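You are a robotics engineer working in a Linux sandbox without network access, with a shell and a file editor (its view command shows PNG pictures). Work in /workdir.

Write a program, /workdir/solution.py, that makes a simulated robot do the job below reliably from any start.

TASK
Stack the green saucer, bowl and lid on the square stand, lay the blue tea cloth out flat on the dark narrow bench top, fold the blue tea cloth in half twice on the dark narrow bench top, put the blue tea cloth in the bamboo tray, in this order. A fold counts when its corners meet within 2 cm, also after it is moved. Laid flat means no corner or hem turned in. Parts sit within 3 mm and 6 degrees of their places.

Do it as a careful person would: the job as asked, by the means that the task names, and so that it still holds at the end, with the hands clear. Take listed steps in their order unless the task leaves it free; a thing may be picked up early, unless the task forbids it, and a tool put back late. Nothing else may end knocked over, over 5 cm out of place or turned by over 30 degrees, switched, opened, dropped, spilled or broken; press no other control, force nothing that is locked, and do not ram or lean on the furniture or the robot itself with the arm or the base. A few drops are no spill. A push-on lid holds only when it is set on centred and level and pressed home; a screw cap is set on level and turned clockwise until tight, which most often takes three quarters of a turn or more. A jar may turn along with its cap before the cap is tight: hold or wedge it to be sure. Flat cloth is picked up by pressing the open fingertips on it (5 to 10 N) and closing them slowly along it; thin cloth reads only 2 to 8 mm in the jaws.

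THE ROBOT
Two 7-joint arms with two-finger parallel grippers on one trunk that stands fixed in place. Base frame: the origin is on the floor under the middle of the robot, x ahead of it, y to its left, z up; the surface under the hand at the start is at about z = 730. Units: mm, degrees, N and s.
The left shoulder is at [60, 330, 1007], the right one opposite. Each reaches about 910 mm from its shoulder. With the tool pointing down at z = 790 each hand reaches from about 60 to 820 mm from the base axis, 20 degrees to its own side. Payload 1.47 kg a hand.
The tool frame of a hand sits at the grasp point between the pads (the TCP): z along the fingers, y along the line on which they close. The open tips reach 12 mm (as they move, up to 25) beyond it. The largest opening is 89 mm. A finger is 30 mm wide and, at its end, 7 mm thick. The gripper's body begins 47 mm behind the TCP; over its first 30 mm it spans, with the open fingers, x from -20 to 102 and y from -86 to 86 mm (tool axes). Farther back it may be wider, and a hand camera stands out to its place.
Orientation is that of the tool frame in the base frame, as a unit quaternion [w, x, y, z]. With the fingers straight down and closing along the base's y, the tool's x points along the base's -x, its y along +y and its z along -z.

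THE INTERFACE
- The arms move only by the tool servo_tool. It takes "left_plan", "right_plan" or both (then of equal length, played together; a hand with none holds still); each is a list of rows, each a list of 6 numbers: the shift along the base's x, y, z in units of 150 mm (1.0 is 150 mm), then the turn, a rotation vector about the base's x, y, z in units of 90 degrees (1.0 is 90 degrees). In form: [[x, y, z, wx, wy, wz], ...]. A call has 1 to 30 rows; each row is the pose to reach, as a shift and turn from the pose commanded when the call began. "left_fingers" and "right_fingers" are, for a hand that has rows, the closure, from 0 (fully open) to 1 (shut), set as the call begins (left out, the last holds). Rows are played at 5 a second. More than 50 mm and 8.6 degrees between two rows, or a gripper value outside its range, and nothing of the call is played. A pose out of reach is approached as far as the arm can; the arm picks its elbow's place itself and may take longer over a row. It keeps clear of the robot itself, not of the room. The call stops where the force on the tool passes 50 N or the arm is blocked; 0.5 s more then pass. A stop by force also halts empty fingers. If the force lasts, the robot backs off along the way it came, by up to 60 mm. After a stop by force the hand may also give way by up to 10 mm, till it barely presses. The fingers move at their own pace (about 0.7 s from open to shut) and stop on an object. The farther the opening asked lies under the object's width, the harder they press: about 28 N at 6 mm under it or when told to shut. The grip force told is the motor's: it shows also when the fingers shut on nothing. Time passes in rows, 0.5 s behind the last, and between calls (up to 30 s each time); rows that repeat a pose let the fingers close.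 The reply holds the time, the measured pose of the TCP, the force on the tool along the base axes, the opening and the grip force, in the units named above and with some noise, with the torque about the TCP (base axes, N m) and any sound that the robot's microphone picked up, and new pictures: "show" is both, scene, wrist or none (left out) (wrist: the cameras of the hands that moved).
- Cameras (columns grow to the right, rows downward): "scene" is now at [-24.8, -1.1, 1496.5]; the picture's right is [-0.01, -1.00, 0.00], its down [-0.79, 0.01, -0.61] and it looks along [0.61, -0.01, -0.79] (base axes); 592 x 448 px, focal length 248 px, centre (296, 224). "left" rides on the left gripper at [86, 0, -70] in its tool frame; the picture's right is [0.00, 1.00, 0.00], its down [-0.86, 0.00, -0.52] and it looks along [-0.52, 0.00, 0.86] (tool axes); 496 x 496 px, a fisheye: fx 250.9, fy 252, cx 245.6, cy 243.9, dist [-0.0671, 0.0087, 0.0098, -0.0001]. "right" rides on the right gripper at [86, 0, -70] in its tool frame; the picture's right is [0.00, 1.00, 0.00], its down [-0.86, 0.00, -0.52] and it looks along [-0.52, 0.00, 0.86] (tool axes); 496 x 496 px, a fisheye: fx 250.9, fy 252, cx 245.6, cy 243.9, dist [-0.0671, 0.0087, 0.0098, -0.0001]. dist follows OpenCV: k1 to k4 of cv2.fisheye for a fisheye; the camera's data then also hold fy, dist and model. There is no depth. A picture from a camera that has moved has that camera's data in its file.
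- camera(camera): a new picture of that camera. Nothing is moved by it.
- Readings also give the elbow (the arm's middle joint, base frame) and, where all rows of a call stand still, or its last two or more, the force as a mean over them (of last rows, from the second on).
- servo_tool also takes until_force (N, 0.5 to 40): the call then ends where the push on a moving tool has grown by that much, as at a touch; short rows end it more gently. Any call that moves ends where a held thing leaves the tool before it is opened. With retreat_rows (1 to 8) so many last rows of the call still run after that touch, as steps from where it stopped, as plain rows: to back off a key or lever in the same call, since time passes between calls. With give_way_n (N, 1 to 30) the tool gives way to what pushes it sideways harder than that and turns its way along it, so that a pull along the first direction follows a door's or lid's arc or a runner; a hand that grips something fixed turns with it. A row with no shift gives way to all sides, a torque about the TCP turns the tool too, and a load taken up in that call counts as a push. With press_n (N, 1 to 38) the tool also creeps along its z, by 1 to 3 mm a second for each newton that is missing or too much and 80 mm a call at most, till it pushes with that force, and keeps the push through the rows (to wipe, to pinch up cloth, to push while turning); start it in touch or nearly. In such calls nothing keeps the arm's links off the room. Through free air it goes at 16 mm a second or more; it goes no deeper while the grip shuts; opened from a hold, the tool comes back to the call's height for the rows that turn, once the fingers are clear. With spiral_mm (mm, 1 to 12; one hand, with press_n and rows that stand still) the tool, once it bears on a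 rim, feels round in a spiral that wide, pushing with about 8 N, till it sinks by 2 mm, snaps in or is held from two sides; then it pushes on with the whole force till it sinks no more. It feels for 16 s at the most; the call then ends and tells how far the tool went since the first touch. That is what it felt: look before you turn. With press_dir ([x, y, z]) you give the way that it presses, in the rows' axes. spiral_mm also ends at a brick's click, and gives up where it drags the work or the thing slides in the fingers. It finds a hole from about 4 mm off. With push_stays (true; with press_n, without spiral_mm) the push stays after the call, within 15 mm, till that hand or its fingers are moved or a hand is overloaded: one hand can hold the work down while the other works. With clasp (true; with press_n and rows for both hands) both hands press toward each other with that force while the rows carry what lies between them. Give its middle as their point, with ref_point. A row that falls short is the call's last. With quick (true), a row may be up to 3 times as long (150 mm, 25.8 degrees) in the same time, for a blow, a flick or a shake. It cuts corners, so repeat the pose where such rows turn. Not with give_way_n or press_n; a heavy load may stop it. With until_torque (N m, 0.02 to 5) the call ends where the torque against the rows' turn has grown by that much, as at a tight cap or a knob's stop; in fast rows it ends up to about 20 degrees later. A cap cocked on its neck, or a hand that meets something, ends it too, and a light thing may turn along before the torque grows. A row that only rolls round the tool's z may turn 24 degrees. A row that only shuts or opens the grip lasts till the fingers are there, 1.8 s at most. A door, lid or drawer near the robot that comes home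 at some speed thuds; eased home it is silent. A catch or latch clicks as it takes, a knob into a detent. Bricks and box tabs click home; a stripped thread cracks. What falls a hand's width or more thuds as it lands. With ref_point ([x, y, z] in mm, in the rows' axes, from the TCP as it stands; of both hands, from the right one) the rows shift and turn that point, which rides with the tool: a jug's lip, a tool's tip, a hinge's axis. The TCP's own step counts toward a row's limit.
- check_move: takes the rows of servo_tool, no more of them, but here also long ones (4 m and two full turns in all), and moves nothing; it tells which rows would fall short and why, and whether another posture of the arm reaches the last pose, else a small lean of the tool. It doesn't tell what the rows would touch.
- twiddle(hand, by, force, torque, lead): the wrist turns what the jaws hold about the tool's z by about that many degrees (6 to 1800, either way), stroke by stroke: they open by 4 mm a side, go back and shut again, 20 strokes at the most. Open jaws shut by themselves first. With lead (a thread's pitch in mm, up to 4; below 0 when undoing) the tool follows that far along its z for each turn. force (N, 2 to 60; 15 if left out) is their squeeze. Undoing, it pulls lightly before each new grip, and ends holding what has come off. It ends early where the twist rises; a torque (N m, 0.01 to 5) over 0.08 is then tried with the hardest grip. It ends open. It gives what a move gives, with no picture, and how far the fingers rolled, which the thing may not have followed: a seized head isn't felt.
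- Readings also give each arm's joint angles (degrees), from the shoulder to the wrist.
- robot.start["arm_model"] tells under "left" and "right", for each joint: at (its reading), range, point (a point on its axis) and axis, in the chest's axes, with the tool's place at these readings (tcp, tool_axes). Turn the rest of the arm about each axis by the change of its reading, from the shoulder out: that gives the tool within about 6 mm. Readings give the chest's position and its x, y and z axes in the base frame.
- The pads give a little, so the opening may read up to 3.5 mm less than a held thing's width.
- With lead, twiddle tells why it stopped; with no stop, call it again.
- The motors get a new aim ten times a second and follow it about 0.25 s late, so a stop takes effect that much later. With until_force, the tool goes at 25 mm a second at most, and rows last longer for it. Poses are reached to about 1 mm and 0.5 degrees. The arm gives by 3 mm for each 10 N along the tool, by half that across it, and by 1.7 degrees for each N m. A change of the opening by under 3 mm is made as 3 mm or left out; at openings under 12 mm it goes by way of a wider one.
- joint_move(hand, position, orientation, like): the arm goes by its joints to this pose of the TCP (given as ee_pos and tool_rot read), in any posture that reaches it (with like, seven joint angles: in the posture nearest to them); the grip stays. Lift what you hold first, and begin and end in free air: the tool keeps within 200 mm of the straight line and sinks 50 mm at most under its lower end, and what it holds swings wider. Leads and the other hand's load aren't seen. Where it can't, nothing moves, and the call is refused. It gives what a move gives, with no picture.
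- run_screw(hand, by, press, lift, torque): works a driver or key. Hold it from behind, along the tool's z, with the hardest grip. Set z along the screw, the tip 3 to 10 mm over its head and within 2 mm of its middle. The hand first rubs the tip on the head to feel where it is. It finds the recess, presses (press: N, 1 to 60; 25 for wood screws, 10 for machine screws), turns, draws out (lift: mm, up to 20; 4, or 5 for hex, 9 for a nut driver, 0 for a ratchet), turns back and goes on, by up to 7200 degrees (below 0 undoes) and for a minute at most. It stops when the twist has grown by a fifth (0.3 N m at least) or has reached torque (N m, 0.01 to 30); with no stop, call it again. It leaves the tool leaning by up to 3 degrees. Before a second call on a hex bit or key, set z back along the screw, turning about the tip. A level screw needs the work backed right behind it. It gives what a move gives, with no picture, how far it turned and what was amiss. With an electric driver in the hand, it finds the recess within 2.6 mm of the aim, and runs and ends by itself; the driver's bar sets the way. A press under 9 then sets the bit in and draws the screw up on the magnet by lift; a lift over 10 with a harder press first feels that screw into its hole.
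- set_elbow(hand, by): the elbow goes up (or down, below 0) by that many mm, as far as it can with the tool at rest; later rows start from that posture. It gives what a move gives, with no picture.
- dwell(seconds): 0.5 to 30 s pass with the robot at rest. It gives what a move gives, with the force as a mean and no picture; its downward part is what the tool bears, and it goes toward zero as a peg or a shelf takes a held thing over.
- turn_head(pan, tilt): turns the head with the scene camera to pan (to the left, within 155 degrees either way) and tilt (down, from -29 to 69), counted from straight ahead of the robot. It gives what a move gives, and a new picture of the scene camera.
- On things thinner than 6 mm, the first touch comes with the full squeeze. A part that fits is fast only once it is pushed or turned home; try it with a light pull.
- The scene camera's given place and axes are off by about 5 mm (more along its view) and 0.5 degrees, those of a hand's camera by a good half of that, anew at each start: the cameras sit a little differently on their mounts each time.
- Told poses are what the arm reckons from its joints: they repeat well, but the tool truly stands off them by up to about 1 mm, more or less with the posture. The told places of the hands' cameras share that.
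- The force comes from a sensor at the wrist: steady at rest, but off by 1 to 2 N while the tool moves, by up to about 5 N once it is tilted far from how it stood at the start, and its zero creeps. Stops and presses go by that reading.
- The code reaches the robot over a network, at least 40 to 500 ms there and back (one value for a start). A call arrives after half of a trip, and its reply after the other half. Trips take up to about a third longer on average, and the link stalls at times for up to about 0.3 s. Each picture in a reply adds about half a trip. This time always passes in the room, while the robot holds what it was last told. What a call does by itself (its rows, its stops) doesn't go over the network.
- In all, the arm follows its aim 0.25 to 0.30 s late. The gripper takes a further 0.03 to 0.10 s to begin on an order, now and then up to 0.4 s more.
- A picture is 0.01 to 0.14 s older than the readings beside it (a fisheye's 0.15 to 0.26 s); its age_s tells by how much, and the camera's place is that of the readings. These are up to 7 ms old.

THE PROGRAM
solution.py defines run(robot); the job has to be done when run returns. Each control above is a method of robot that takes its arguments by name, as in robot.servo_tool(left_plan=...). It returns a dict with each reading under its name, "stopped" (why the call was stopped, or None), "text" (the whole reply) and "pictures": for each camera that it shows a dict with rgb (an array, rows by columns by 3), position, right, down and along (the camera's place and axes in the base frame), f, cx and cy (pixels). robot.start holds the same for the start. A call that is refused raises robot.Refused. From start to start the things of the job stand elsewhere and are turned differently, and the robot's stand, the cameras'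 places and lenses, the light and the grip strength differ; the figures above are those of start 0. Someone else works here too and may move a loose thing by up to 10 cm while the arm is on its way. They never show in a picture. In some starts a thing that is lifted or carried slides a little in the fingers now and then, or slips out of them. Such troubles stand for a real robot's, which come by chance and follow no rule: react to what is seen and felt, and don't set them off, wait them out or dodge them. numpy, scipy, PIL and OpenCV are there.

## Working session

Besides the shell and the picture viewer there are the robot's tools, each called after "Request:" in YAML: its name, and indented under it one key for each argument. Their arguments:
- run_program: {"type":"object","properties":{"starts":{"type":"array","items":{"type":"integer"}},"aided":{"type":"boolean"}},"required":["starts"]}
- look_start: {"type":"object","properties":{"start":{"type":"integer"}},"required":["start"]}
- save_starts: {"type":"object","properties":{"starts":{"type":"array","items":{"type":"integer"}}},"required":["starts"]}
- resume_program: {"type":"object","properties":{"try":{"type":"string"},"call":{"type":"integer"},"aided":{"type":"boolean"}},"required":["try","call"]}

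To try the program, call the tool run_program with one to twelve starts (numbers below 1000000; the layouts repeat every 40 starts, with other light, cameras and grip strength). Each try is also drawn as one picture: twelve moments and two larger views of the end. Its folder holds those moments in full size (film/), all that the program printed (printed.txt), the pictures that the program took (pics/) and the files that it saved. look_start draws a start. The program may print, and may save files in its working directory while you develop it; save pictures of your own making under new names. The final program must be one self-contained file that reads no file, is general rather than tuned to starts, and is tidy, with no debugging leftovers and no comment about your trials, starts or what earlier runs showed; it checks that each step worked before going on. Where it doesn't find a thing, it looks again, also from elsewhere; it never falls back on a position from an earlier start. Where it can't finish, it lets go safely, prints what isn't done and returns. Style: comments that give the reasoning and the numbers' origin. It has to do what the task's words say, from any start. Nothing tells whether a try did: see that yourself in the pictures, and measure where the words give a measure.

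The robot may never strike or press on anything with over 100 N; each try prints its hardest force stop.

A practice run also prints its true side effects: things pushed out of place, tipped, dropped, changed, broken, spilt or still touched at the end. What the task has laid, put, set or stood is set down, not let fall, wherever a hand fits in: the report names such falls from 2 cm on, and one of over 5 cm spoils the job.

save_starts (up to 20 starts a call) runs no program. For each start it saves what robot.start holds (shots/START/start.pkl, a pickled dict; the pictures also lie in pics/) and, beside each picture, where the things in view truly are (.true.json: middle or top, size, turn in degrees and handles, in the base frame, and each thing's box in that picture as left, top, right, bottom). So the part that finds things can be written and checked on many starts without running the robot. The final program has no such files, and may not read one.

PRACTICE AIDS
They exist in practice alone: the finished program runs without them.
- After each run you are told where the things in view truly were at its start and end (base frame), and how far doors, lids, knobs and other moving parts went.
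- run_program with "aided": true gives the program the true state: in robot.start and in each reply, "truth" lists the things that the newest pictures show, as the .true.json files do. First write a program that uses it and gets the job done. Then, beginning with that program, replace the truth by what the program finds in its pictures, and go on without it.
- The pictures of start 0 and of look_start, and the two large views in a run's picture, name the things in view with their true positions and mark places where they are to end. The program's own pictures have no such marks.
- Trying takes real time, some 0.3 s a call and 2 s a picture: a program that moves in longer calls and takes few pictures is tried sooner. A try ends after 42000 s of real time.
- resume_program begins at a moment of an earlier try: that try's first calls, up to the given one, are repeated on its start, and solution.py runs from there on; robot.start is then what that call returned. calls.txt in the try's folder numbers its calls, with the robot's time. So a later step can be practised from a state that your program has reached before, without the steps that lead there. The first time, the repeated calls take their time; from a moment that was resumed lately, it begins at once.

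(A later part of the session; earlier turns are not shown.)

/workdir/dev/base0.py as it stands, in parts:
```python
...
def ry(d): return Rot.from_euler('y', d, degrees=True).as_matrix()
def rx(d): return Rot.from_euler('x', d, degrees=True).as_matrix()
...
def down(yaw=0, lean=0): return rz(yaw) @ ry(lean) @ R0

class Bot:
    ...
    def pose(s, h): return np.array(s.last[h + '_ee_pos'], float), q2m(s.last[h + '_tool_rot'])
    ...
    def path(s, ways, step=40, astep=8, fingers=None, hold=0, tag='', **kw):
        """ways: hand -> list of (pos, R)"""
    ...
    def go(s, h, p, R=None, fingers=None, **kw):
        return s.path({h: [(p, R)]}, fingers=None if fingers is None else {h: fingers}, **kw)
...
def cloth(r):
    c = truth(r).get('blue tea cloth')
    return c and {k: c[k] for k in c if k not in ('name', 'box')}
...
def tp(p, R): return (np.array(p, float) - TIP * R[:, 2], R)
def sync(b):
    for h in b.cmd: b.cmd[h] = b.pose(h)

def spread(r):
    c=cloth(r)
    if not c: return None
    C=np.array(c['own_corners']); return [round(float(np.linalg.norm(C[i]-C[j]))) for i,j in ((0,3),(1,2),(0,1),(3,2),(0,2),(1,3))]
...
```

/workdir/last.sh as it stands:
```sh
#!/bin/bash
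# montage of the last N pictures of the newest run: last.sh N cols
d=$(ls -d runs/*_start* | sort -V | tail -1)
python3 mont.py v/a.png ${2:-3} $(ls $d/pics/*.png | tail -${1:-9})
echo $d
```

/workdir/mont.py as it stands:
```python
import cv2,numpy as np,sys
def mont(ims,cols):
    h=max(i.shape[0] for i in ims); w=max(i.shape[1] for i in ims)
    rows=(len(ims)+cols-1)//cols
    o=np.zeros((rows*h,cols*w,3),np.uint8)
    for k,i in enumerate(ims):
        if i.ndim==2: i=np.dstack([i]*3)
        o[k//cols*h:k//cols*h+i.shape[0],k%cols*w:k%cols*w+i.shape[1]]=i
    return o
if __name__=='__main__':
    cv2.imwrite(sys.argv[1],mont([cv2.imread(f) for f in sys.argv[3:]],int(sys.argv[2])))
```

View /workdir/v/a.png

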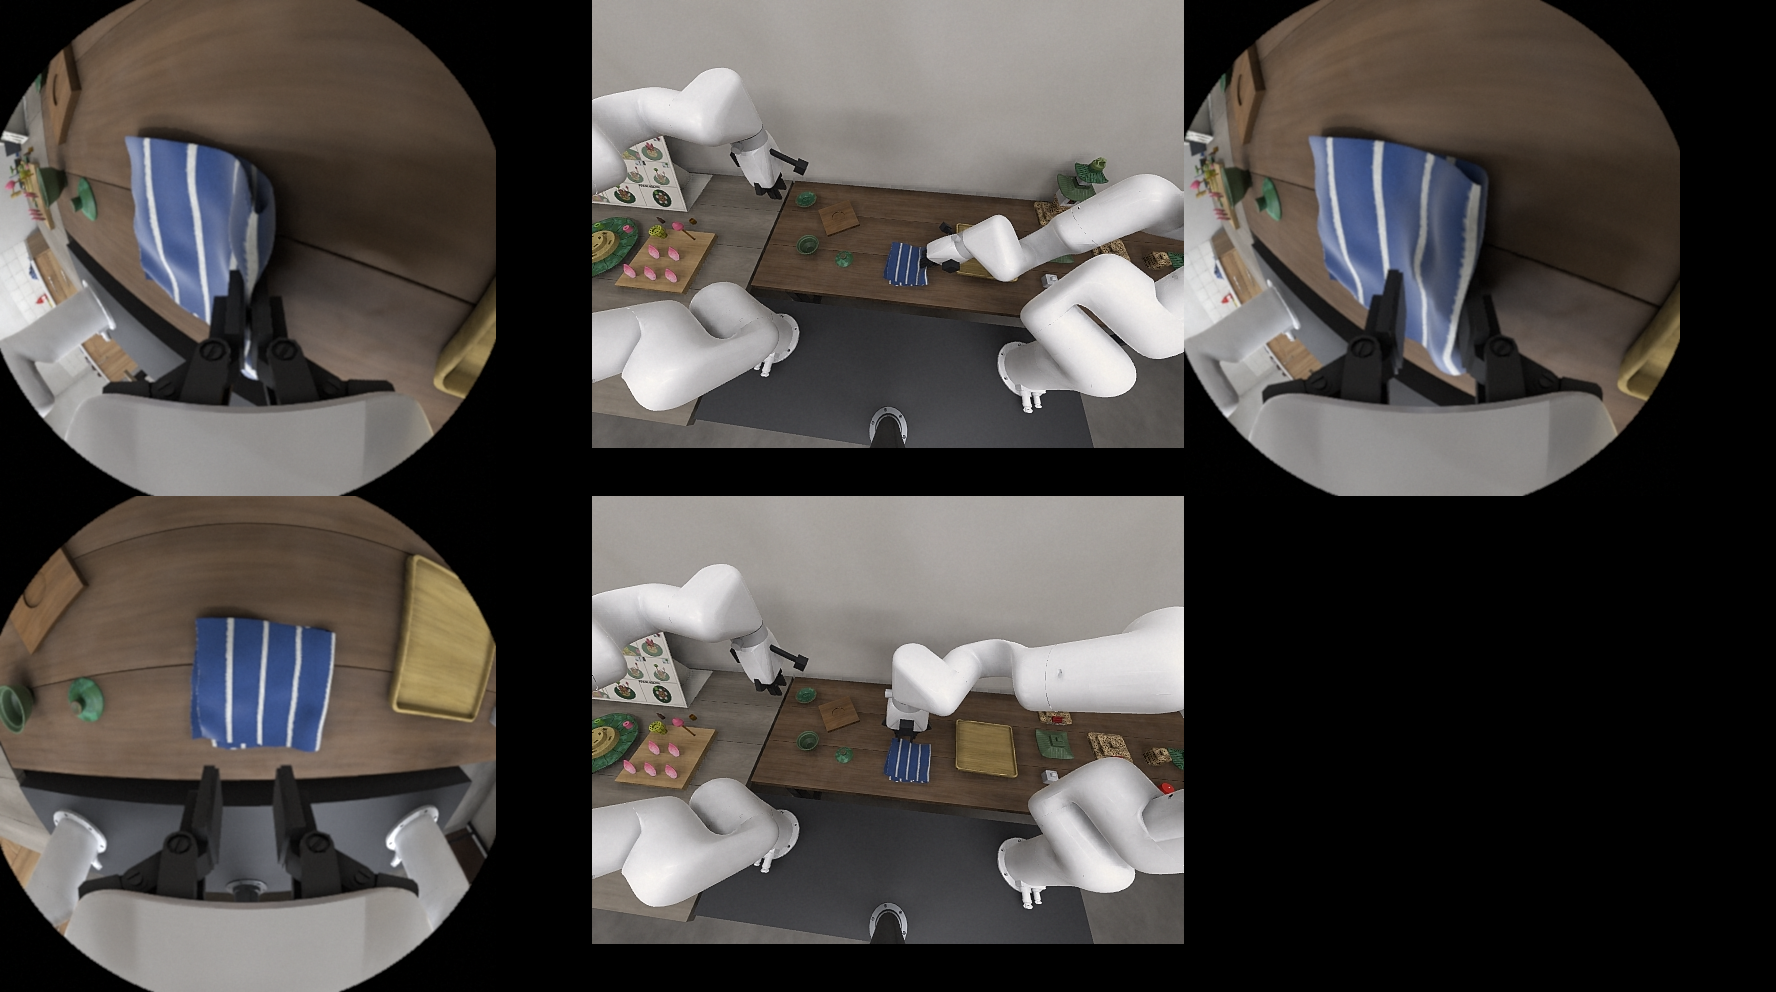

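```bash
cd /workdir; cat >> dev/base0.py <<'EOF'
def S(r,h='right',tag=''):
    c=cloth(r)
    p=r.get(h+'_ee_pos',[0,0,0])
    print(tag,'t%.0f'%r.get('clock',0),[round(v) for v in p],'F',r.get(h+'_contact_force'),'gap',r.get(h+'_finger_gap'),r.get(h+'_finger_force'),c and [[round(v) for v in q] for q in c['own_corners']],c and c['lies_open'],spread(r))
EOF
cat > dev/e12.py <<'EOF'
def run(robot):
    b = Bot(robot)
    r=b.go('left',[380,350,1000])
    mid=np.array([MX,2.]); op=OP; F=FF; lean=35
    h='right'
    r=b.path({h:[tp([*mid,860],down(-225)),tp([*mid,830],down(-180)),tp([*mid,735],down(-180))]},fingers={h:1-op/89},hold=1)
    r=b.path({h:[b.cmd[h]]},hold=4,press_n=F); S(r)
    for g in STEPS:
        r=b.path({h:[b.cmd[h]]},hold=2,press_n=F,fingers={h:1-g/89}); S(r)
    p=b.pose(h)[0]
    r=b.go(h,p+[0,0,UP],hold=1); S(r); sync(b)
    r=b.go(h,b.pose(h)[0],hold=5,fingers=1,show='wrist'); S(r)
    r=b.path({h:[tp([*mid,900],down(-180))]},step=20,hold=2,show='wrist'); S(r)
    r=b.path({h:[tp([*mid,900],down(-90))]},step=20,hold=0)
    def pts(P): return {h:[tp([x,mid[1],z],ry(l)@down(-90)) for x,z,l in P]}
    r=b.path(pts([(190,900,0),(190,810,0)]),step=20,hold=1); S(r)
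    r=b.path(pts([(250,780,0),(310,760,lean/2),(365,744,lean)]),step=20,hold=1); S(r)
    r=b.path(pts([(365,744,lean)]),hold=2,fingers={h:.7})
    r=b.path(pts([(395,780,lean),(320,880,0)]),hold=1,show='wrist'); S(r)
MX=322;OP=64;FF=10;STEPS=[40,16];UP=3
EOF
cat dev/base0.py dev/e12.py > solution.py
```

```text
(no output)
```

Request:
resume_program:
  try: "014_start1"
  call: 32
  aided: true

```text
start 1: the program ran to its end; ended at 132 s after 13 calls; force stops 0; side effects: none; picture: runs/018_start1/film.png
truly, at the start (base frame, mm): square brewing stand middle [482.0, 231.0, 737.0], turned -56.0 degrees; green saucer middle [543.0, 388.0, 739.0], turned 115.0 degrees; brewing bowl middle [338.0, 314.0, 753.0], turned 161.0 degrees; brewing bowl lid middle [320.0, 195.0, 743.0], turned -113.0 degrees; blue tea cloth middle [406.0, 15.0, 746.0], its own corners [[394.0, -30.0, 731.0], [380.0, 67.0, 732.0], [483.0, 100.0, 731.0], [424.0, -120.0, 731.0]], 35% lying open; dark narrow bench top top [424.0, -265.0, 730.0], turned -90.0 degrees; cloth tray top [400.0, -255.0, 735.0], turned -90.0 degrees; bamboo tray middle [400.0, -255.0, 739.0], turned -90.0 degrees
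truly, at the end (base frame, mm): square brewing stand middle [479.0, 248.0, 737.0], turned -60.0 degrees; green saucer middle [543.0, 388.0, 739.0], turned 115.0 degrees; brewing bowl middle [338.0, 314.0, 753.0], turned 161.0 degrees; brewing bowl lid middle [320.0, 195.0, 743.0], turned -113.0 degrees; blue tea cloth middle [321.0, 0.0, 733.0], its own corners [[259.0, -68.0, 731.0], [257.0, -55.0, 731.0], [239.0, -47.0, 739.0], [266.0, -67.0, 732.0]], 27% lying open; dark narrow bench top top [424.0, -265.0, 730.0], turned -90.0 degrees; cloth tray top [397.0, -267.0, 735.0], turned -93.0 degrees; bamboo tray middle [397.0, -267.0, 739.0], turned -93.0 degrees; lotus bud middle [327.0, 713.0, 796.0], turned -90.0 degrees
 t102 [323, 4, 752] F [-1.3, -1.5, 11.0] gap 64.0 3.5 [[255, -133, 745], [254, 131, 735], [253, 138, 739], [257, -127, 740]] 0.53 [8, 8, 264, 265, 271, 258]
 t104 [325, 4, 755] F [0.8, 0.1, 9.3] gap 40.3 2.1 [[259, -122, 745], [257, 123, 735], [256, 129, 739], [261, -116, 740]] 0.46 [8, 7, 245, 245, 251, 239]
 t106 [324, 4, 757] F [-0.1, -2.1, 11.9] gap 14.0 1.8 [[259, -109, 745], [258, 111, 736], [257, 117, 740], [260, -103, 740]] 0.42 [8, 7, 220, 220, 226, 214]
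 t107 [323, 3, 757] F [-0.2, -0.3, 4.5] gap 13.5 1.4 [[258, -110, 745], [259, 111, 736], [257, 117, 740], [260, -104, 740]] 0.42 [8, 7, 221, 221, 227, 215]
 t114 [323, 4, 758] F [-0.5, 0.2, 6.2] gap 3.1 7.6 [[256, -103, 745], [262, 112, 735], [260, 119, 740], [258, -98, 740]] 0.41 [7, 9, 215, 217, 222, 210]
 t117 [321, 1, 924] F [0.1, -0.1, -0.1] gap 2.9 7.0 [[252, 1, 788], [270, 15, 790], [275, 22, 773], [254, 4, 798]] 0.07 [11, 19, 23, 37, 35, 21]
 t124 [189, 1, 834] F [-0.2, 0.1, 0.2] gap 2.9 6.9 [[191, -66, 698], [175, -49, 699], [168, -44, 682], [188, -64, 707]] 0.07 [10, 19, 23, 38, 36, 21]
 t128 [378, 1, 763] F [-0.5, -0.2, 0.2] gap 2.9 7.9 [[259, -68, 731], [256, -54, 731], [238, -47, 739], [266, -67, 732]] 0.24 [7, 21, 14, 35, 31, 16]
 t132 [319, 1, 903] F [-0.3, 0.4, 0.3] gap 26.8 0.2 [[259, -68, 731], [257, -55, 731], [239, -47, 739], [266, -67, 732]] 0.27 [7, 21, 13, 34, 30, 15]
```

```bash
cd /workdir; ./last.sh 3 3
```

```text
runs/018_start1
```

View /workdir/v/a.png

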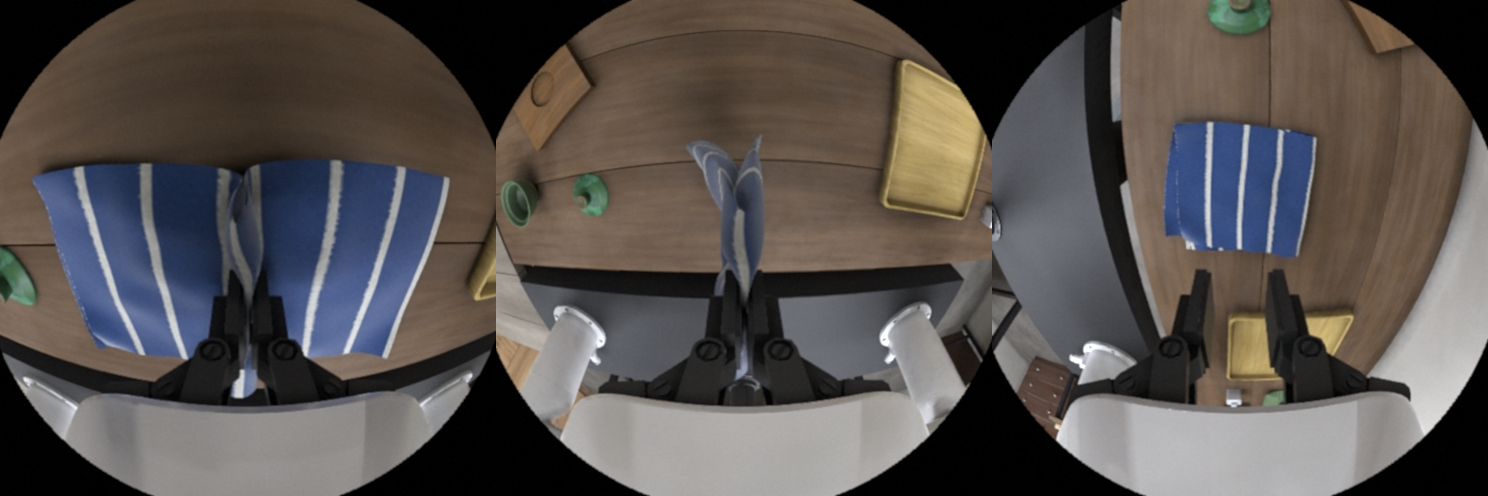

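```bash
cd /workdir; for i in 7 8 9; do echo "== e$i"; cat dev/e$i.py | cut -c1-230; done; for d in 010 011 012 013; do echo "== $d"; grep -o "'own_corners': .*" runs/${d}_start1/printed.txt | sed 's/\.0//g' | tail -3; done
```

```text
== e7
def run(robot):
    b = Bot(robot)
    t0=time.time()
    C=np.array(cloth(robot.start)['own_corners'])[:,:2]
    nr,nl,fl,fr=C
    op=34; inset=24
    yaw={'left':0,'right':0}
    sg={'left':1,'right':-1}
    pick={'left':nl+[8,-inset],'right':nr+[8,inset]}
    def both(f, **kw): return b.path({h: f(h) for h in yaw}, **kw)
    def B(r): return brief(r,'left')+'\n'+brief(r,'right')+'\n'+str(cloth(r))
    r=both(lambda h:[tp([*pick[h],800],down(yaw[h])),tp([*pick[h],737],down(yaw[h]))],fingers={h:1-op/89 for h in yaw},hold=1); print(B(r))
    r=both(lambda h:[b.cmd[h]],hold=4,press_n=7,show='wrist'); print(B(r))
    r=both(lambda h:[b.cmd[h]],hold=4,press_n=7,fingers={h:1 for h in yaw},show='wrist'); print(B(r))
    r=both(lambda h:[tp([*(pick[h]+[-8,0]),742],down(yaw[h]))],step=10,hold=1,show='wrist'); print(B(r)); sync(b)
    end={'left':np.array([232,pick['left'][1]+2]),'right':np.array([232,pick['right'][1]-2])}
    r=both(lambda h:[tp([*end[h],737],down(yaw[h]))],step=20,hold=1); print(B(r))
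    r=both(lambda h:[tp([*end[h],734],down(yaw[h]))],step=20,hold=1); print(B(r))
    r=both(lambda h:[tp([*(end[h]+[0,sg[h]*d]),734],down(yaw[h])) for d in (4,8,12,20,28,36,44)],fingers={h:.75 for h in yaw}); print(B(r))
    both(lambda h:[tp([*(end[h]+[0,sg[h]*44]),800],down(0))]+[([400,170*sg[h],900],down(sg[h]*60*k)) for k in (1,2,3)],astep=8.4,hold=1,show='both'); print(B(b.last))
    b.save()
    print(time.time()-t0)
== e8
def run(robot):
    b = Bot(robot)
    t0=time.time()
    w=106
    sg={'left':1,'right':-1}
    def B(r): return brief(r,'left')+'\n'+brief(r,'right')+'\n'+str(cloth(r))
    def both(pts, **kw):
        return b.path({h: [([x, sg[h]*(w+d)+0, z], down(0)) for x,d,z in pts] for h in sg}, **kw)
    r=both([(300,0,1040),(205,0,1040)], step=25, hold=2, show='both', fingers={h:1 for h in sg}); print(B(r))
    r=both([(205,0,960)], step=25, hold=1, show='both'); print(B(r))
    r=both([(300,0,870),(400,0,790),(440,0,770),(480,0,759)], step=20, hold=1); print(B(r))
    r=both([(480,d,759) for d in (4,8,12,20,28,36,44)], fingers={'left':0.75,'right':0.75}); print(B(r))
    r=both([(480,44,800),(400,44,900)], step=35, hold=1); print(cloth(r))
    r=b.path({h:[([420,170*sg[h],900],down(sg[h]*60*k)) for k in (1,2,3)] for h in sg},astep=8.4,hold=1,show='both'); print(B(r))
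    print(time.time()-t0)
    b.save()
== e9
def run(robot):
    b = Bot(robot)
    t0=time.time()
    C=np.array(cloth(robot.start)['own_corners'])[:,:2]
    nr,nl,fl,fr=C
    op=34; inset=25; dx=5; lean=55
    yaw={'left':180,'right':-180}
    sg={'left':1,'right':-1}
    pick={'left':fl+[-dx,-inset],'right':fr+[-dx,inset]}
    def both(f, **kw): return b.path({h: f(h) for h in yaw}, **kw)
    def B(r): return brief(r,'left')+'\n'+brief(r,'right')+'\n'+str(cloth(r))
    r=both(lambda h:[tp([*pick[h],800],down(yaw[h])),tp([*pick[h],737],down(yaw[h]))],fingers={h:1-op/89 for h in yaw},hold=1); print(B(r))
    r=both(lambda h:[b.cmd[h]],hold=4,press_n=7,show='wrist'); print(B(r))
    r=both(lambda h:[(b.cmd[h][0]+[0,-sg[h]*19,0],None)],step=7,press_n=7); print(B(r))
    r=both(lambda h:[b.cmd[h]],hold=4,press_n=7,fingers={h:1 for h in yaw},show='wrist'); print(B(r))
    pk={h:pick[h]+[0,-sg[h]*19] for h in sg}
    r=both(lambda h:[tp([*(pk[h]+[-4,0]),750],down(yaw[h]))],step=10,hold=1,show='wrist'); print(B(r)); sync(b)
    place={'left':nl+[12,0],'right':nr+[12,0]}
    mid=(nl[1]+nr[1])/2; half=(pk['left'][1]-pk['right'][1])/2
    for h in sg: place[h][1]=mid+sg[h]*half
    def arc(h):
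        o=[]
        for t in np.linspace(0,1,12)[2:]:
            a=np.pi*t; u=(1-np.cos(a))/2
            p=pk[h]*(1-u)+place[h]*u
            o.append(tp([*p,730+22*t+90*np.sin(a)], ry(-lean*t)@down(yaw[h])))
        return o
    r=both(arc,step=25,hold=2,show='both'); print(B(r))
    r=both(lambda h:[(b.cmd[h][0]+[0,sg[h]*d,0],None) for d in (4,8,12,20,28,36,44)],fingers={h:.75 for h in yaw},show='wrist'); print(B(r))
    r=both(lambda h:[(b.cmd[h][0]+[-30,0,40],None),([330,170*sg[h],880],down(yaw[h]))],hold=1,show='both'); print(B(r))
    b.save()
    print(time.time()-t0)
== 010
'own_corners': [[328, -140, 732], [334, 126, 731], [586, 135, 740], [593, -121, 730]], 'lies_open': 0.94}
'own_corners': [[328, -140, 732], [335, 126, 731], [573, 131, 762], [594, -115, 733]], 'lies_open': 0.9}
'own_corners': [[327, -137, 731], [332, 129, 731], [342, 123, 746], [368, -124, 733]], 'lies_open': 0.45}
== 011
'own_corners': [[224, -125, 731], [262, 111, 731], [527, 83, 731], [478, -159, 731]], 'lies_open': 0.91}
'own_corners': [[228, -172, 731], [246, 98, 731], [514, 84, 731], [478, -159, 731]], 'lies_open': 0.93}
'own_corners': [[228, -168, 731], [246, 97, 731], [513, 85, 731], [478, -159, 731]], 'lies_open': 0.92}
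== 012
'own_corners': [[235, -135, 731], [244, 135, 731], [510, 133, 731], [505, -131, 731]], 'lies_open': 0.97}
'own_corners': [[235, -135, 731], [244, 135, 731], [510, 133, 731], [505, -131, 731]], 'lies_open': 0.97}
'own_corners': [[235, -135, 731], [244, 135, 731], [510, 133, 731], [505, -131, 731]], 'lies_open': 0.97}
== 013
'own_corners': [[223, -131, 731], [245, 135, 731], [271, 87, 750], [260, -93, 750]], 'lies_open': 0.4}
'own_corners': [[227, -148, 731], [241, 125, 731], [272, 116, 738], [271, -143, 743]], 'lies_open': 0.42}
'own_corners': [[226, -148, 731], [240, 124, 731], [275, 97, 733], [177, -132, 708]], 'lies_open': 0.52}
```

```bash
cd /workdir; sed -i 's/^MX=.*/MX=305;OP=60;FF=10;STEPS=[36,14];UP=8/' dev/e12.py; cat dev/base0.py dev/e12.py > solution.py
```

```text
(no output)
```

Request:
resume_program:
  try: "014_start1"
  call: 32
  aided: true

```text
start 1: the program ran to its end; ended at 132 s after 13 calls; force stops 0; side effects: none; picture: runs/019_start1/film.png
truly, at the start (base frame, mm): square brewing stand middle [482.0, 231.0, 737.0], turned -56.0 degrees; green saucer middle [543.0, 388.0, 739.0], turned 115.0 degrees; brewing bowl middle [338.0, 314.0, 753.0], turned 161.0 degrees; brewing bowl lid middle [320.0, 195.0, 743.0], turned -113.0 degrees; blue tea cloth middle [406.0, 15.0, 746.0], its own corners [[394.0, -30.0, 731.0], [380.0, 67.0, 732.0], [483.0, 100.0, 731.0], [424.0, -120.0, 731.0]], 35% lying open; dark narrow bench top top [424.0, -265.0, 730.0], turned -90.0 degrees; cloth tray top [400.0, -255.0, 735.0], turned -90.0 degrees; bamboo tray middle [400.0, -255.0, 739.0], turned -90.0 degrees
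truly, at the end (base frame, mm): square brewing stand middle [479.0, 248.0, 737.0], turned -60.0 degrees; green saucer middle [543.0, 388.0, 739.0], turned 115.0 degrees; brewing bowl middle [338.0, 314.0, 753.0], turned 161.0 degrees; brewing bowl lid middle [320.0, 195.0, 743.0], turned -113.0 degrees; blue tea cloth middle [320.0, 12.0, 734.0], its own corners [[262.0, -54.0, 731.0], [265.0, -54.0, 734.0], [255.0, -55.0, 743.0], [257.0, -47.0, 731.0]], 26% lying open; dark narrow bench top top [424.0, -265.0, 730.0], turned -90.0 degrees; cloth tray top [397.0, -267.0, 735.0], turned -93.0 degrees; bamboo tray middle [397.0, -267.0, 739.0], turned -93.0 degrees; lotus bud middle [327.0, 713.0, 796.0], turned -90.0 degrees
 t102 [306, 4, 753] F [-1.6, -0.9, 11.0] gap 60.1 2.8 [[255, -133, 745], [254, 131, 735], [253, 138, 739], [257, -127, 740]] 0.53 [8, 8, 264, 265, 271, 258]
 t104 [307, 4, 756] F [0.7, -0.1, 9.6] gap 35.6 2.0 [[256, -121, 745], [255, 121, 735], [253, 127, 739], [258, -115, 740]] 0.47 [8, 7, 242, 242, 248, 236]
 t106 [307, 4, 757] F [-0.3, -0.9, 9.7] gap 12.5 1.8 [[253, -106, 745], [255, 110, 735], [253, 117, 741], [256, -102, 740]] 0.43 [7, 9, 216, 219, 223, 212]
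 t107 [305, 2, 759] F [-0.4, 0.2, 0.1] gap 11.7 0.1 [[252, -110, 744], [254, 109, 733], [253, 117, 741], [255, -106, 739]] 0.44 [7, 11, 219, 223, 227, 215]
 t114 [305, 2, 760] F [-0.3, 0.1, 0.6] gap 2.9 5.3 [[250, -106, 744], [254, 104, 732], [253, 115, 741], [254, -102, 739]] 0.42 [8, 14, 210, 217, 221, 206]
 t117 [305, 3, 926] F [0.0, -0.1, -0.2] gap 2.9 5.1 [[246, -13, 793], [254, 3, 801], [243, 8, 788], [254, -9, 793]] 0.08 [9, 18, 20, 21, 22, 14]
 t124 [190, 2, 836] F [0.0, 0.1, 0.0] gap 2.9 5.0 [[200, -51, 699], [191, -45, 709], [187, -55, 696], [199, -43, 698]] 0.07 [8, 17, 15, 17, 14, 14]
 t127 [380, 3, 765] F [-0.3, 0.0, -0.1] gap 2.9 5.6 [[262, -54, 731], [266, -54, 734], [255, -55, 743], [257, -47, 731]] 0.25 [9, 14, 5, 15, 14, 12]
 t131 [320, 2, 906] F [-0.2, 0.3, 0.1] gap 26.8 0.1 [[262, -54, 731], [265, -54, 734], [255, -55, 743], [257, -47, 731]] 0.26 [9, 13, 4, 15, 14, 11]
```

```bash
cd /workdir; ./last.sh 3 3; cat > dev/e14.py <<'EOF'
def run(robot):
    b = Bot(robot)
    r=b.go('right',[380,-350,1000])
    h='left'; x=322; F=10; op=50; end=135
    y0=end-op/2-9
    r=b.path({h:[tp([x,y0,860],down(135)),tp([x,y0,830],down(180)),tp([x,y0,737],down(180))]},fingers={h:1-op/89},hold=1)
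    r=b.path({h:[b.cmd[h]]},hold=4,press_n=F); S(r,h)
    for g in (30,13):
        r=b.path({h:[b.cmd[h]]},hold=2,press_n=F,fingers={h:1-g/89}); S(r,h)
    p=b.pose(h)[0]
    r=b.go(h,p+[0,0,6],hold=1); S(r,h); sync(b)
    r=b.go(h,b.pose(h)[0],hold=5,fingers=1,show='wrist'); S(r,h)
    def pts(P): return {h:[tp([x,y,z],rx(l)@down(180)) for y,z,l in P]}
    r=b.path(pts([(y0-10,770,0),(y0-40,805,0),(y0-85,820,10)]),step=15,hold=1,show='wrist'); S(r,h)
    r=b.path(pts([(-20,810,20),(-55,785,30),(-80,752,35)]),step=15,hold=1,show='both'); S(r,h)
    r=b.path(pts([(-80,752,35)]),hold=2,fingers={h:.6},show='wrist'); S(r,h)
    r=b.path(pts([(-110,790,35),(-60,880,0)]),hold=1,show='wrist'); S(r,h)
EOF
cat dev/base0.py dev/e14.py > solution.py
```

```text
runs/019_start1
```

View /workdir/v/a.png

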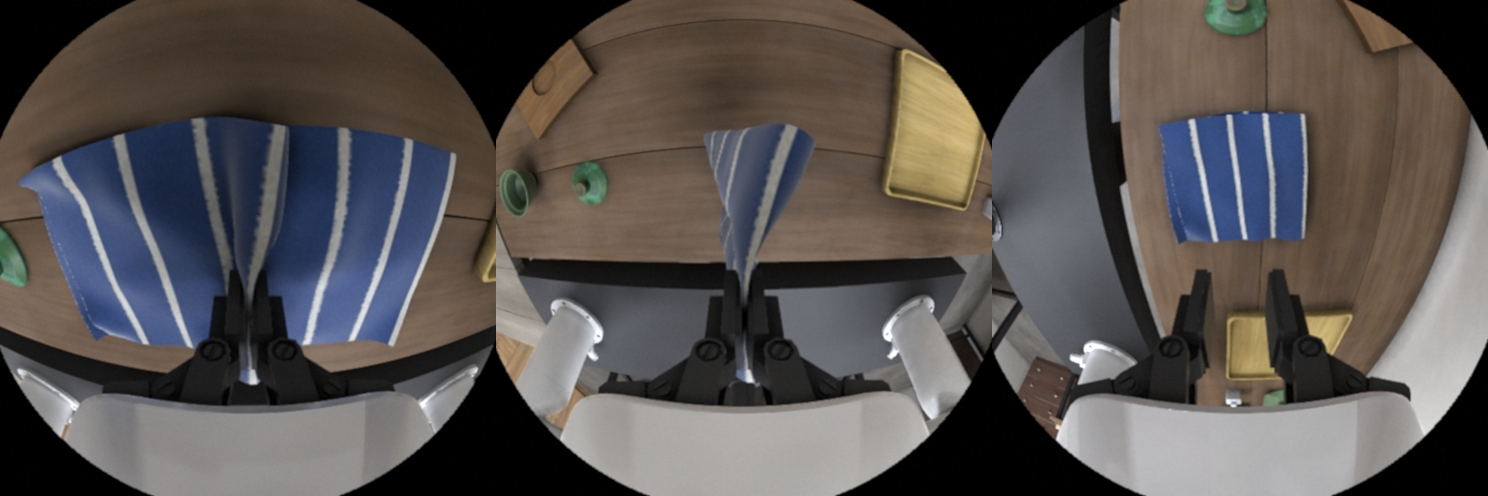

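```bash
cd /workdir; cat >> dev/base0.py <<'EOF'
def pinch(b,h,xy,yaw,op,F=10,steps=(36,14),up=8,z=730,show=None):
    r=b.path({h:[tp([*xy,z+90],down(yaw)),tp([*xy,z+8],down(yaw))]},fingers={h:1-op/89},hold=1)
    r=b.path({h:[b.cmd[h]]},hold=4,press_n=F); S(r,h)
    for g in steps:
        r=b.path({h:[b.cmd[h]]},hold=2,press_n=F,fingers={h:1-g/89}); S(r,h)
    p=b.pose(h)[0]
    r=b.go(h,p+[0,0,up],hold=1); sync(b)
    r=b.go(h,b.pose(h)[0],hold=5,fingers=1,show=show); S(r,h)
    return r
EOF
cat > dev/e15.py <<'EOF'
def run(robot):
    b = Bot(robot); h='right'
    yaw=YAW; c=np.array([322,12.])+OFF
    pinch(b,h,c,yaw,OP,steps=(36,16),show='wrist')
    r=b.path({h:[tp([*c,830],down(yaw))]},step=20,hold=1,show='wrist'); S(r)
    t=np.array([397,-267.])+OFF
    r=b.path({h:[tp([*t,830],down(yaw)),tp([*t,790],down(yaw))]},step=25,hold=1); S(r)
    r=b.path({h:[tp([*t,742],down(yaw))]},step=10,hold=1,show='wrist'); S(r)
    r=b.path({h:[b.cmd[h]]},hold=3,fingers={h:1-14/89}); S(r)
    r=b.path({h:[b.cmd[h]]},hold=4,press_n=7); S(r)
    for g in (36,OP+6):
        r=b.path({h:[b.cmd[h]]},hold=2,press_n=7,fingers={h:1-g/89}); S(r,h)
    r=b.path({h:[tp([*t,880],down(yaw))]},step=25,hold=1,show='wrist'); S(r)
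YAW=-90;OP=60;OFF=np.array([0,-10])
EOF
cat dev/base0.py dev/e15.py > solution.py
```

```text
(no output)
```

Request:
resume_program:
  try: "019_start1"
  call: 45
  aided: true

```text
start 1: the program ran to its end; ended at 166 s after 14 calls; force stops 0; side effects: none; picture: runs/020_start1/film.png
truly, at the start (base frame, mm): square brewing stand middle [482.0, 231.0, 737.0], turned -56.0 degrees; green saucer middle [543.0, 388.0, 739.0], turned 115.0 degrees; brewing bowl middle [338.0, 314.0, 753.0], turned 161.0 degrees; brewing bowl lid middle [320.0, 195.0, 743.0], turned -113.0 degrees; blue tea cloth middle [406.0, 15.0, 746.0], its own corners [[394.0, -30.0, 731.0], [380.0, 67.0, 732.0], [483.0, 100.0, 731.0], [424.0, -120.0, 731.0]], 35% lying open; dark narrow bench top top [424.0, -265.0, 730.0], turned -90.0 degrees; cloth tray top [400.0, -255.0, 735.0], turned -90.0 degrees; bamboo tray middle [400.0, -255.0, 739.0], turned -90.0 degrees
truly, at the end (base frame, mm): square brewing stand middle [479.0, 248.0, 737.0], turned -60.0 degrees; green saucer middle [543.0, 388.0, 739.0], turned 115.0 degrees; brewing bowl middle [338.0, 314.0, 753.0], turned 161.0 degrees; brewing bowl lid middle [320.0, 195.0, 743.0], turned -113.0 degrees; blue tea cloth middle [386.0, -262.0, 744.0], its own corners [[309.0, -236.0, 747.0], [333.0, -324.0, 759.0], [332.0, -316.0, 736.0], [370.0, -323.0, 737.0]], 22% lying open; dark narrow bench top top [424.0, -265.0, 730.0], turned -90.0 degrees; cloth tray top [397.0, -267.0, 735.0], turned -93.0 degrees; bamboo tray middle [397.0, -267.0, 739.0], turned -93.0 degrees; upper lantern storey middle [310.0, -455.0, 750.0], turned -90.0 degrees; large lantern roof middle [435.0, -500.0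, 753.0], turned -90.0 degrees; finished pagoda lantern middle [578.0, -530.0, 869.0], turned -90.0 degrees; lantern floor middle [310.0, -555.0, 745.0], turned -90.0 degrees; lotus bud middle [327.0, 713.0, 796.0], turned -90.0 degrees; frog finial middle [300.0, -670.0, 746.0], turned -90.0 degrees; lantern plinth middle [440.0, -680.0, 748.0], turned -90.0 degrees
 t136 [323, 3, 753] F [-1.0, -3.4, 11.5] gap 61.1 3.2 [[262, -54, 731], [266, -54, 734], [256, -55, 744], [257, -46, 731]] 0.25 [9, 14, 5, 16, 14, 12]
 t138 [324, 4, 757] F [0.0, 0.4, 9.0] gap 35.1 1.9 [[267, -51, 731], [273, -48, 734], [267, -52, 745], [263, -42, 731]] 0.23 [10, 13, 7, 18, 14, 12]
 t140 [324, 4, 757] F [-0.2, 0.6, 8.8] gap 14.8 3.0 [[267, -51, 731], [279, -46, 734], [273, -51, 745], [265, -43, 731]] 0.21 [8, 13, 13, 18, 15, 15]
 t148 [322, 2, 761] F [-0.1, 0.3, 0.8] gap 3.1 6.4 [[262, -53, 731], [281, -48, 734], [273, -52, 745], [265, -45, 732]] 0.2 [9, 14, 20, 17, 18, 16]
 t150 [322, 2, 855] F [-0.2, 0.1, -0.2] gap 3.1 6.9 [[251, -28, 731], [307, -49, 796], [295, -51, 787], [318, -47, 774]] 0.14 [82, 15, 88, 27, 75, 25]
 t154 [397, -278, 815] F [-0.3, 0.1, 0.4] gap 3.1 6.5 [[309, -235, 743], [378, -328, 756], [366, -328, 749], [391, -326, 738]] 0.17 [123, 14, 117, 27, 109, 22]
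 t156 [397, -277, 768] F [0.0, -0.2, 1.4] gap 3.1 7.2 [[309, -236, 744], [358, -313, 762], [351, -310, 742], [391, -325, 737]] 0.19 [121, 21, 93, 43, 85, 43]
 t158 [397, -277, 768] F [-0.4, 0.0, 0.6] gap 14.3 0.0 [[309, -236, 743], [349, -317, 754], [350, -313, 737], [392, -323, 739]] 0.19 [120, 17, 91, 43, 87, 46]
 t160 [398, -277, 763] F [-1.1, 0.0, 6.7] gap 14.3 1.1 [[309, -236, 743], [356, -312, 763], [351, -308, 741], [392, -323, 736]] 0.19 [120, 23, 92, 44, 83, 46]
 t162 [399, -277, 762] F [-1.5, 0.1, 8.9] gap 35.6 0.5 [[309, -236, 743], [350, -313, 763], [344, -310, 740], [384, -323, 737]] 0.2 [115, 24, 89, 42, 82, 44]
 t164 [398, -277, 758] F [-1.0, -0.6, 7.2] gap 66.3 1.5 [[309, -236, 747], [337, -322, 761], [332, -316, 738], [371, -323, 737]] 0.21 [107, 24, 92, 40, 84, 42]
 t166 [395, -277, 904] F [0.0, -0.3, 0.3] gap 65.5 0.0 [[309, -236, 747], [333, -324, 759], [332, -316, 736], [370, -323, 737]] 0.22 [107, 24, 92, 39, 84, 43]
```

```bash
cd /workdir; ./last.sh 4 4
```

```text
runs/020_start1
```

View /workdir/v/a.png

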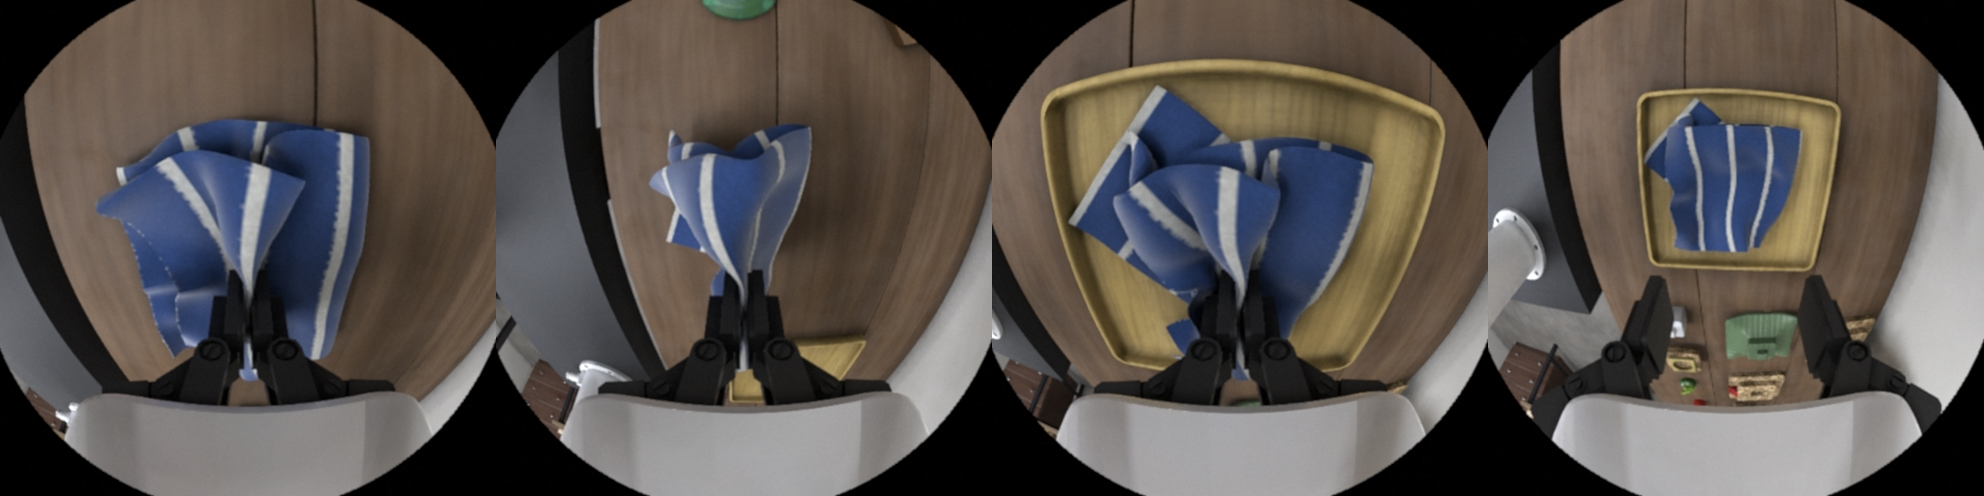

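```bash
cd /workdir; cat > dev/e16.py <<'EOF'
def run(robot):
    b = Bot(robot); h='right'
    yaw=-90; op=56; F=8; y=2; pin=388+6-op
    R=ry(3)@down(yaw)
    r=b.path({h:[tp([pin+op/2,y,820],R),tp([pin+op/2,y,738],R)]},fingers={h:1-op/89},hold=1)
    r=b.path({h:[b.cmd[h]]},hold=4,press_n=F,show='wrist'); S(r)
    g0=op
    for g in (42,28,15):
        r=b.path({h:[(b.cmd[h][0]+[-(g0-g)/2,0,0],R)]},step=3,hold=0,press_n=F,fingers={h:1-g/89},show='wrist'); S(r); g0=g
    p=b.pose(h)[0]
    r=b.go(h,p+[0,0,7],hold=1); sync(b)
    r=b.go(h,b.pose(h)[0],hold=5,fingers=1); S(r)
    r=b.path({h:[tp([320,y,790],R),tp([300,y,880],down(yaw))]},step=20,hold=1,show='wrist'); S(r)
    r=b.path({h:[tp([397,-130,880],down(-180))]},step=20,hold=1); S(r)
    lean=35
    def pts(P): return {h:[tp([397,y,z],rx(l)@down(-180)) for y,z,l in P]}
    r=b.path(pts([(-140,852,0),(-200,835,0)]),step=15,hold=1); S(r)
    r=b.path(pts([(-255,790,15),(-300,752,lean)]),step=15,hold=1,show='wrist'); S(r)
    r=b.path(pts([(-300,752,lean)]),hold=2,fingers={h:.65})
    r=b.path(pts([(-330,795,lean),(-270,880,0)]),hold=1,show='wrist'); S(r)
EOF
cat dev/base0.py dev/e16.py > solution.py
```

```text
(no output)
```

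Request:
resume_program:
  try: "019_start1"
  call: 45
  aided: true

```text
start 1: the program ran to its end; ended at 161 s after 13 calls; force stops 0; side effects: none; picture: runs/021_start1/film.png
truly, at the start (base frame, mm): square brewing stand middle [482.0, 231.0, 737.0], turned -56.0 degrees; green saucer middle [543.0, 388.0, 739.0], turned 115.0 degrees; brewing bowl middle [338.0, 314.0, 753.0], turned 161.0 degrees; brewing bowl lid middle [320.0, 195.0, 743.0], turned -113.0 degrees; blue tea cloth middle [406.0, 15.0, 746.0], its own corners [[394.0, -30.0, 731.0], [380.0, 67.0, 732.0], [483.0, 100.0, 731.0], [424.0, -120.0, 731.0]], 35% lying open; dark narrow bench top top [424.0, -265.0, 730.0], turned -90.0 degrees; cloth tray top [400.0, -255.0, 735.0], turned -90.0 degrees; bamboo tray middle [400.0, -255.0, 739.0], turned -90.0 degrees
truly, at the end (base frame, mm): square brewing stand middle [479.0, 248.0, 737.0], turned -60.0 degrees; green saucer middle [543.0, 388.0, 739.0], turned 115.0 degrees; brewing bowl middle [338.0, 314.0, 753.0], turned 161.0 degrees; brewing bowl lid middle [320.0, 195.0, 743.0], turned -113.0 degrees; blue tea cloth middle [406.0, -273.0, 739.0], its own corners [[346.0, -201.0, 736.0], [342.0, -223.0, 739.0], [340.0, -213.0, 749.0], [350.0, -205.0, 737.0]], 25% lying open; dark narrow bench top top [424.0, -265.0, 730.0], turned -90.0 degrees; cloth tray top [397.0, -267.0, 735.0], turned -93.0 degrees; bamboo tray middle [397.0, -267.0, 739.0], turned -93.0 degrees; upper lantern storey middle [310.0, -455.0, 750.0], turned -90.0 degrees; large lantern roof middle [435.0, -500.0, 753.0], turned -90.0 degrees; finished pagoda lantern middle [578.0, -530.0, 869.0], turned -90.0 degrees; lantern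 floor middle [310.0, -555.0, 745.0], turned -90.0 degrees; lotus bud middle [327.0, 713.0, 796.0], turned -90.0 degrees; frog finial middle [300.0, -670.0, 746.0], turned -90.0 degrees; lantern plinth middle [440.0, -680.0, 748.0], turned -90.0 degrees
 t136 [369, 3, 752] F [0.3, -2.0, 7.4] gap 56.7 2.1 [[262, -54, 731], [266, -54, 734], [256, -55, 743], [258, -46, 731]] 0.26 [9, 13, 5, 15, 13, 12]
 t137 [365, 3, 755] F [3.3, -1.0, 7.7] gap 42.9 2.0 [[266, -54, 731], [269, -54, 734], [259, -54, 743], [261, -46, 731]] 0.25 [9, 13, 4, 15, 14, 12]
 t139 [357, 4, 756] F [2.4, 0.0, 7.1] gap 24.7 1.0 [[268, -53, 731], [272, -53, 734], [262, -54, 743], [264, -45, 731]] 0.23 [9, 13, 5, 15, 13, 12]
 t140 [349, 4, 757] F [1.3, -1.1, 9.4] gap 15.6 2.1 [[265, -53, 731], [268, -52, 734], [258, -53, 743], [260, -44, 731]] 0.21 [10, 13, 4, 15, 14, 12]
 t144 [347, 2, 759] F [-0.1, 0.1, 0.1] gap 8.8 23.7 [[258, -52, 731], [263, -50, 735], [251, -52, 743], [254, -44, 731]] 0.2 [9, 15, 7, 15, 14, 12]
 t147 [300, 3, 906] F [-0.4, 0.1, 0.3] gap 8.3 24.0 [[305, -50, 779], [290, -49, 803], [280, -55, 793], [301, -48, 787]] 0.07 [9, 15, 28, 23, 29, 19]
 t151 [397, -130, 906] F [-0.4, 0.4, 0.2] gap 8.8 23.9 [[347, -135, 778], [345, -118, 805], [341, -109, 794], [349, -131, 786]] 0.08 [9, 15, 32, 25, 31, 23]
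 t153 [396, -199, 860] F [-0.5, 0.0, 0.0] gap 8.8 23.9 [[345, -165, 743], [343, -172, 762], [338, -160, 756], [348, -167, 748]] 0.11 [6, 14, 20, 15, 16, 16]
 t156 [397, -314, 773] F [-0.2, 0.0, 0.2] gap 9.1 23.9 [[346, -202, 736], [343, -224, 739], [340, -213, 748], [350, -205, 737]] 0.22 [5, 15, 22, 17, 17, 20]
 t161 [397, -269, 905] F [-0.5, 0.0, 0.2] gap 31.2 0.1 [[346, -201, 736], [342, -223, 739], [340, -213, 749], [350, -205, 737]] 0.25 [6, 14, 23, 18, 19, 20]
```

```bash
cd /workdir; ./last.sh 7 4
```

```text
runs/021_start1
```

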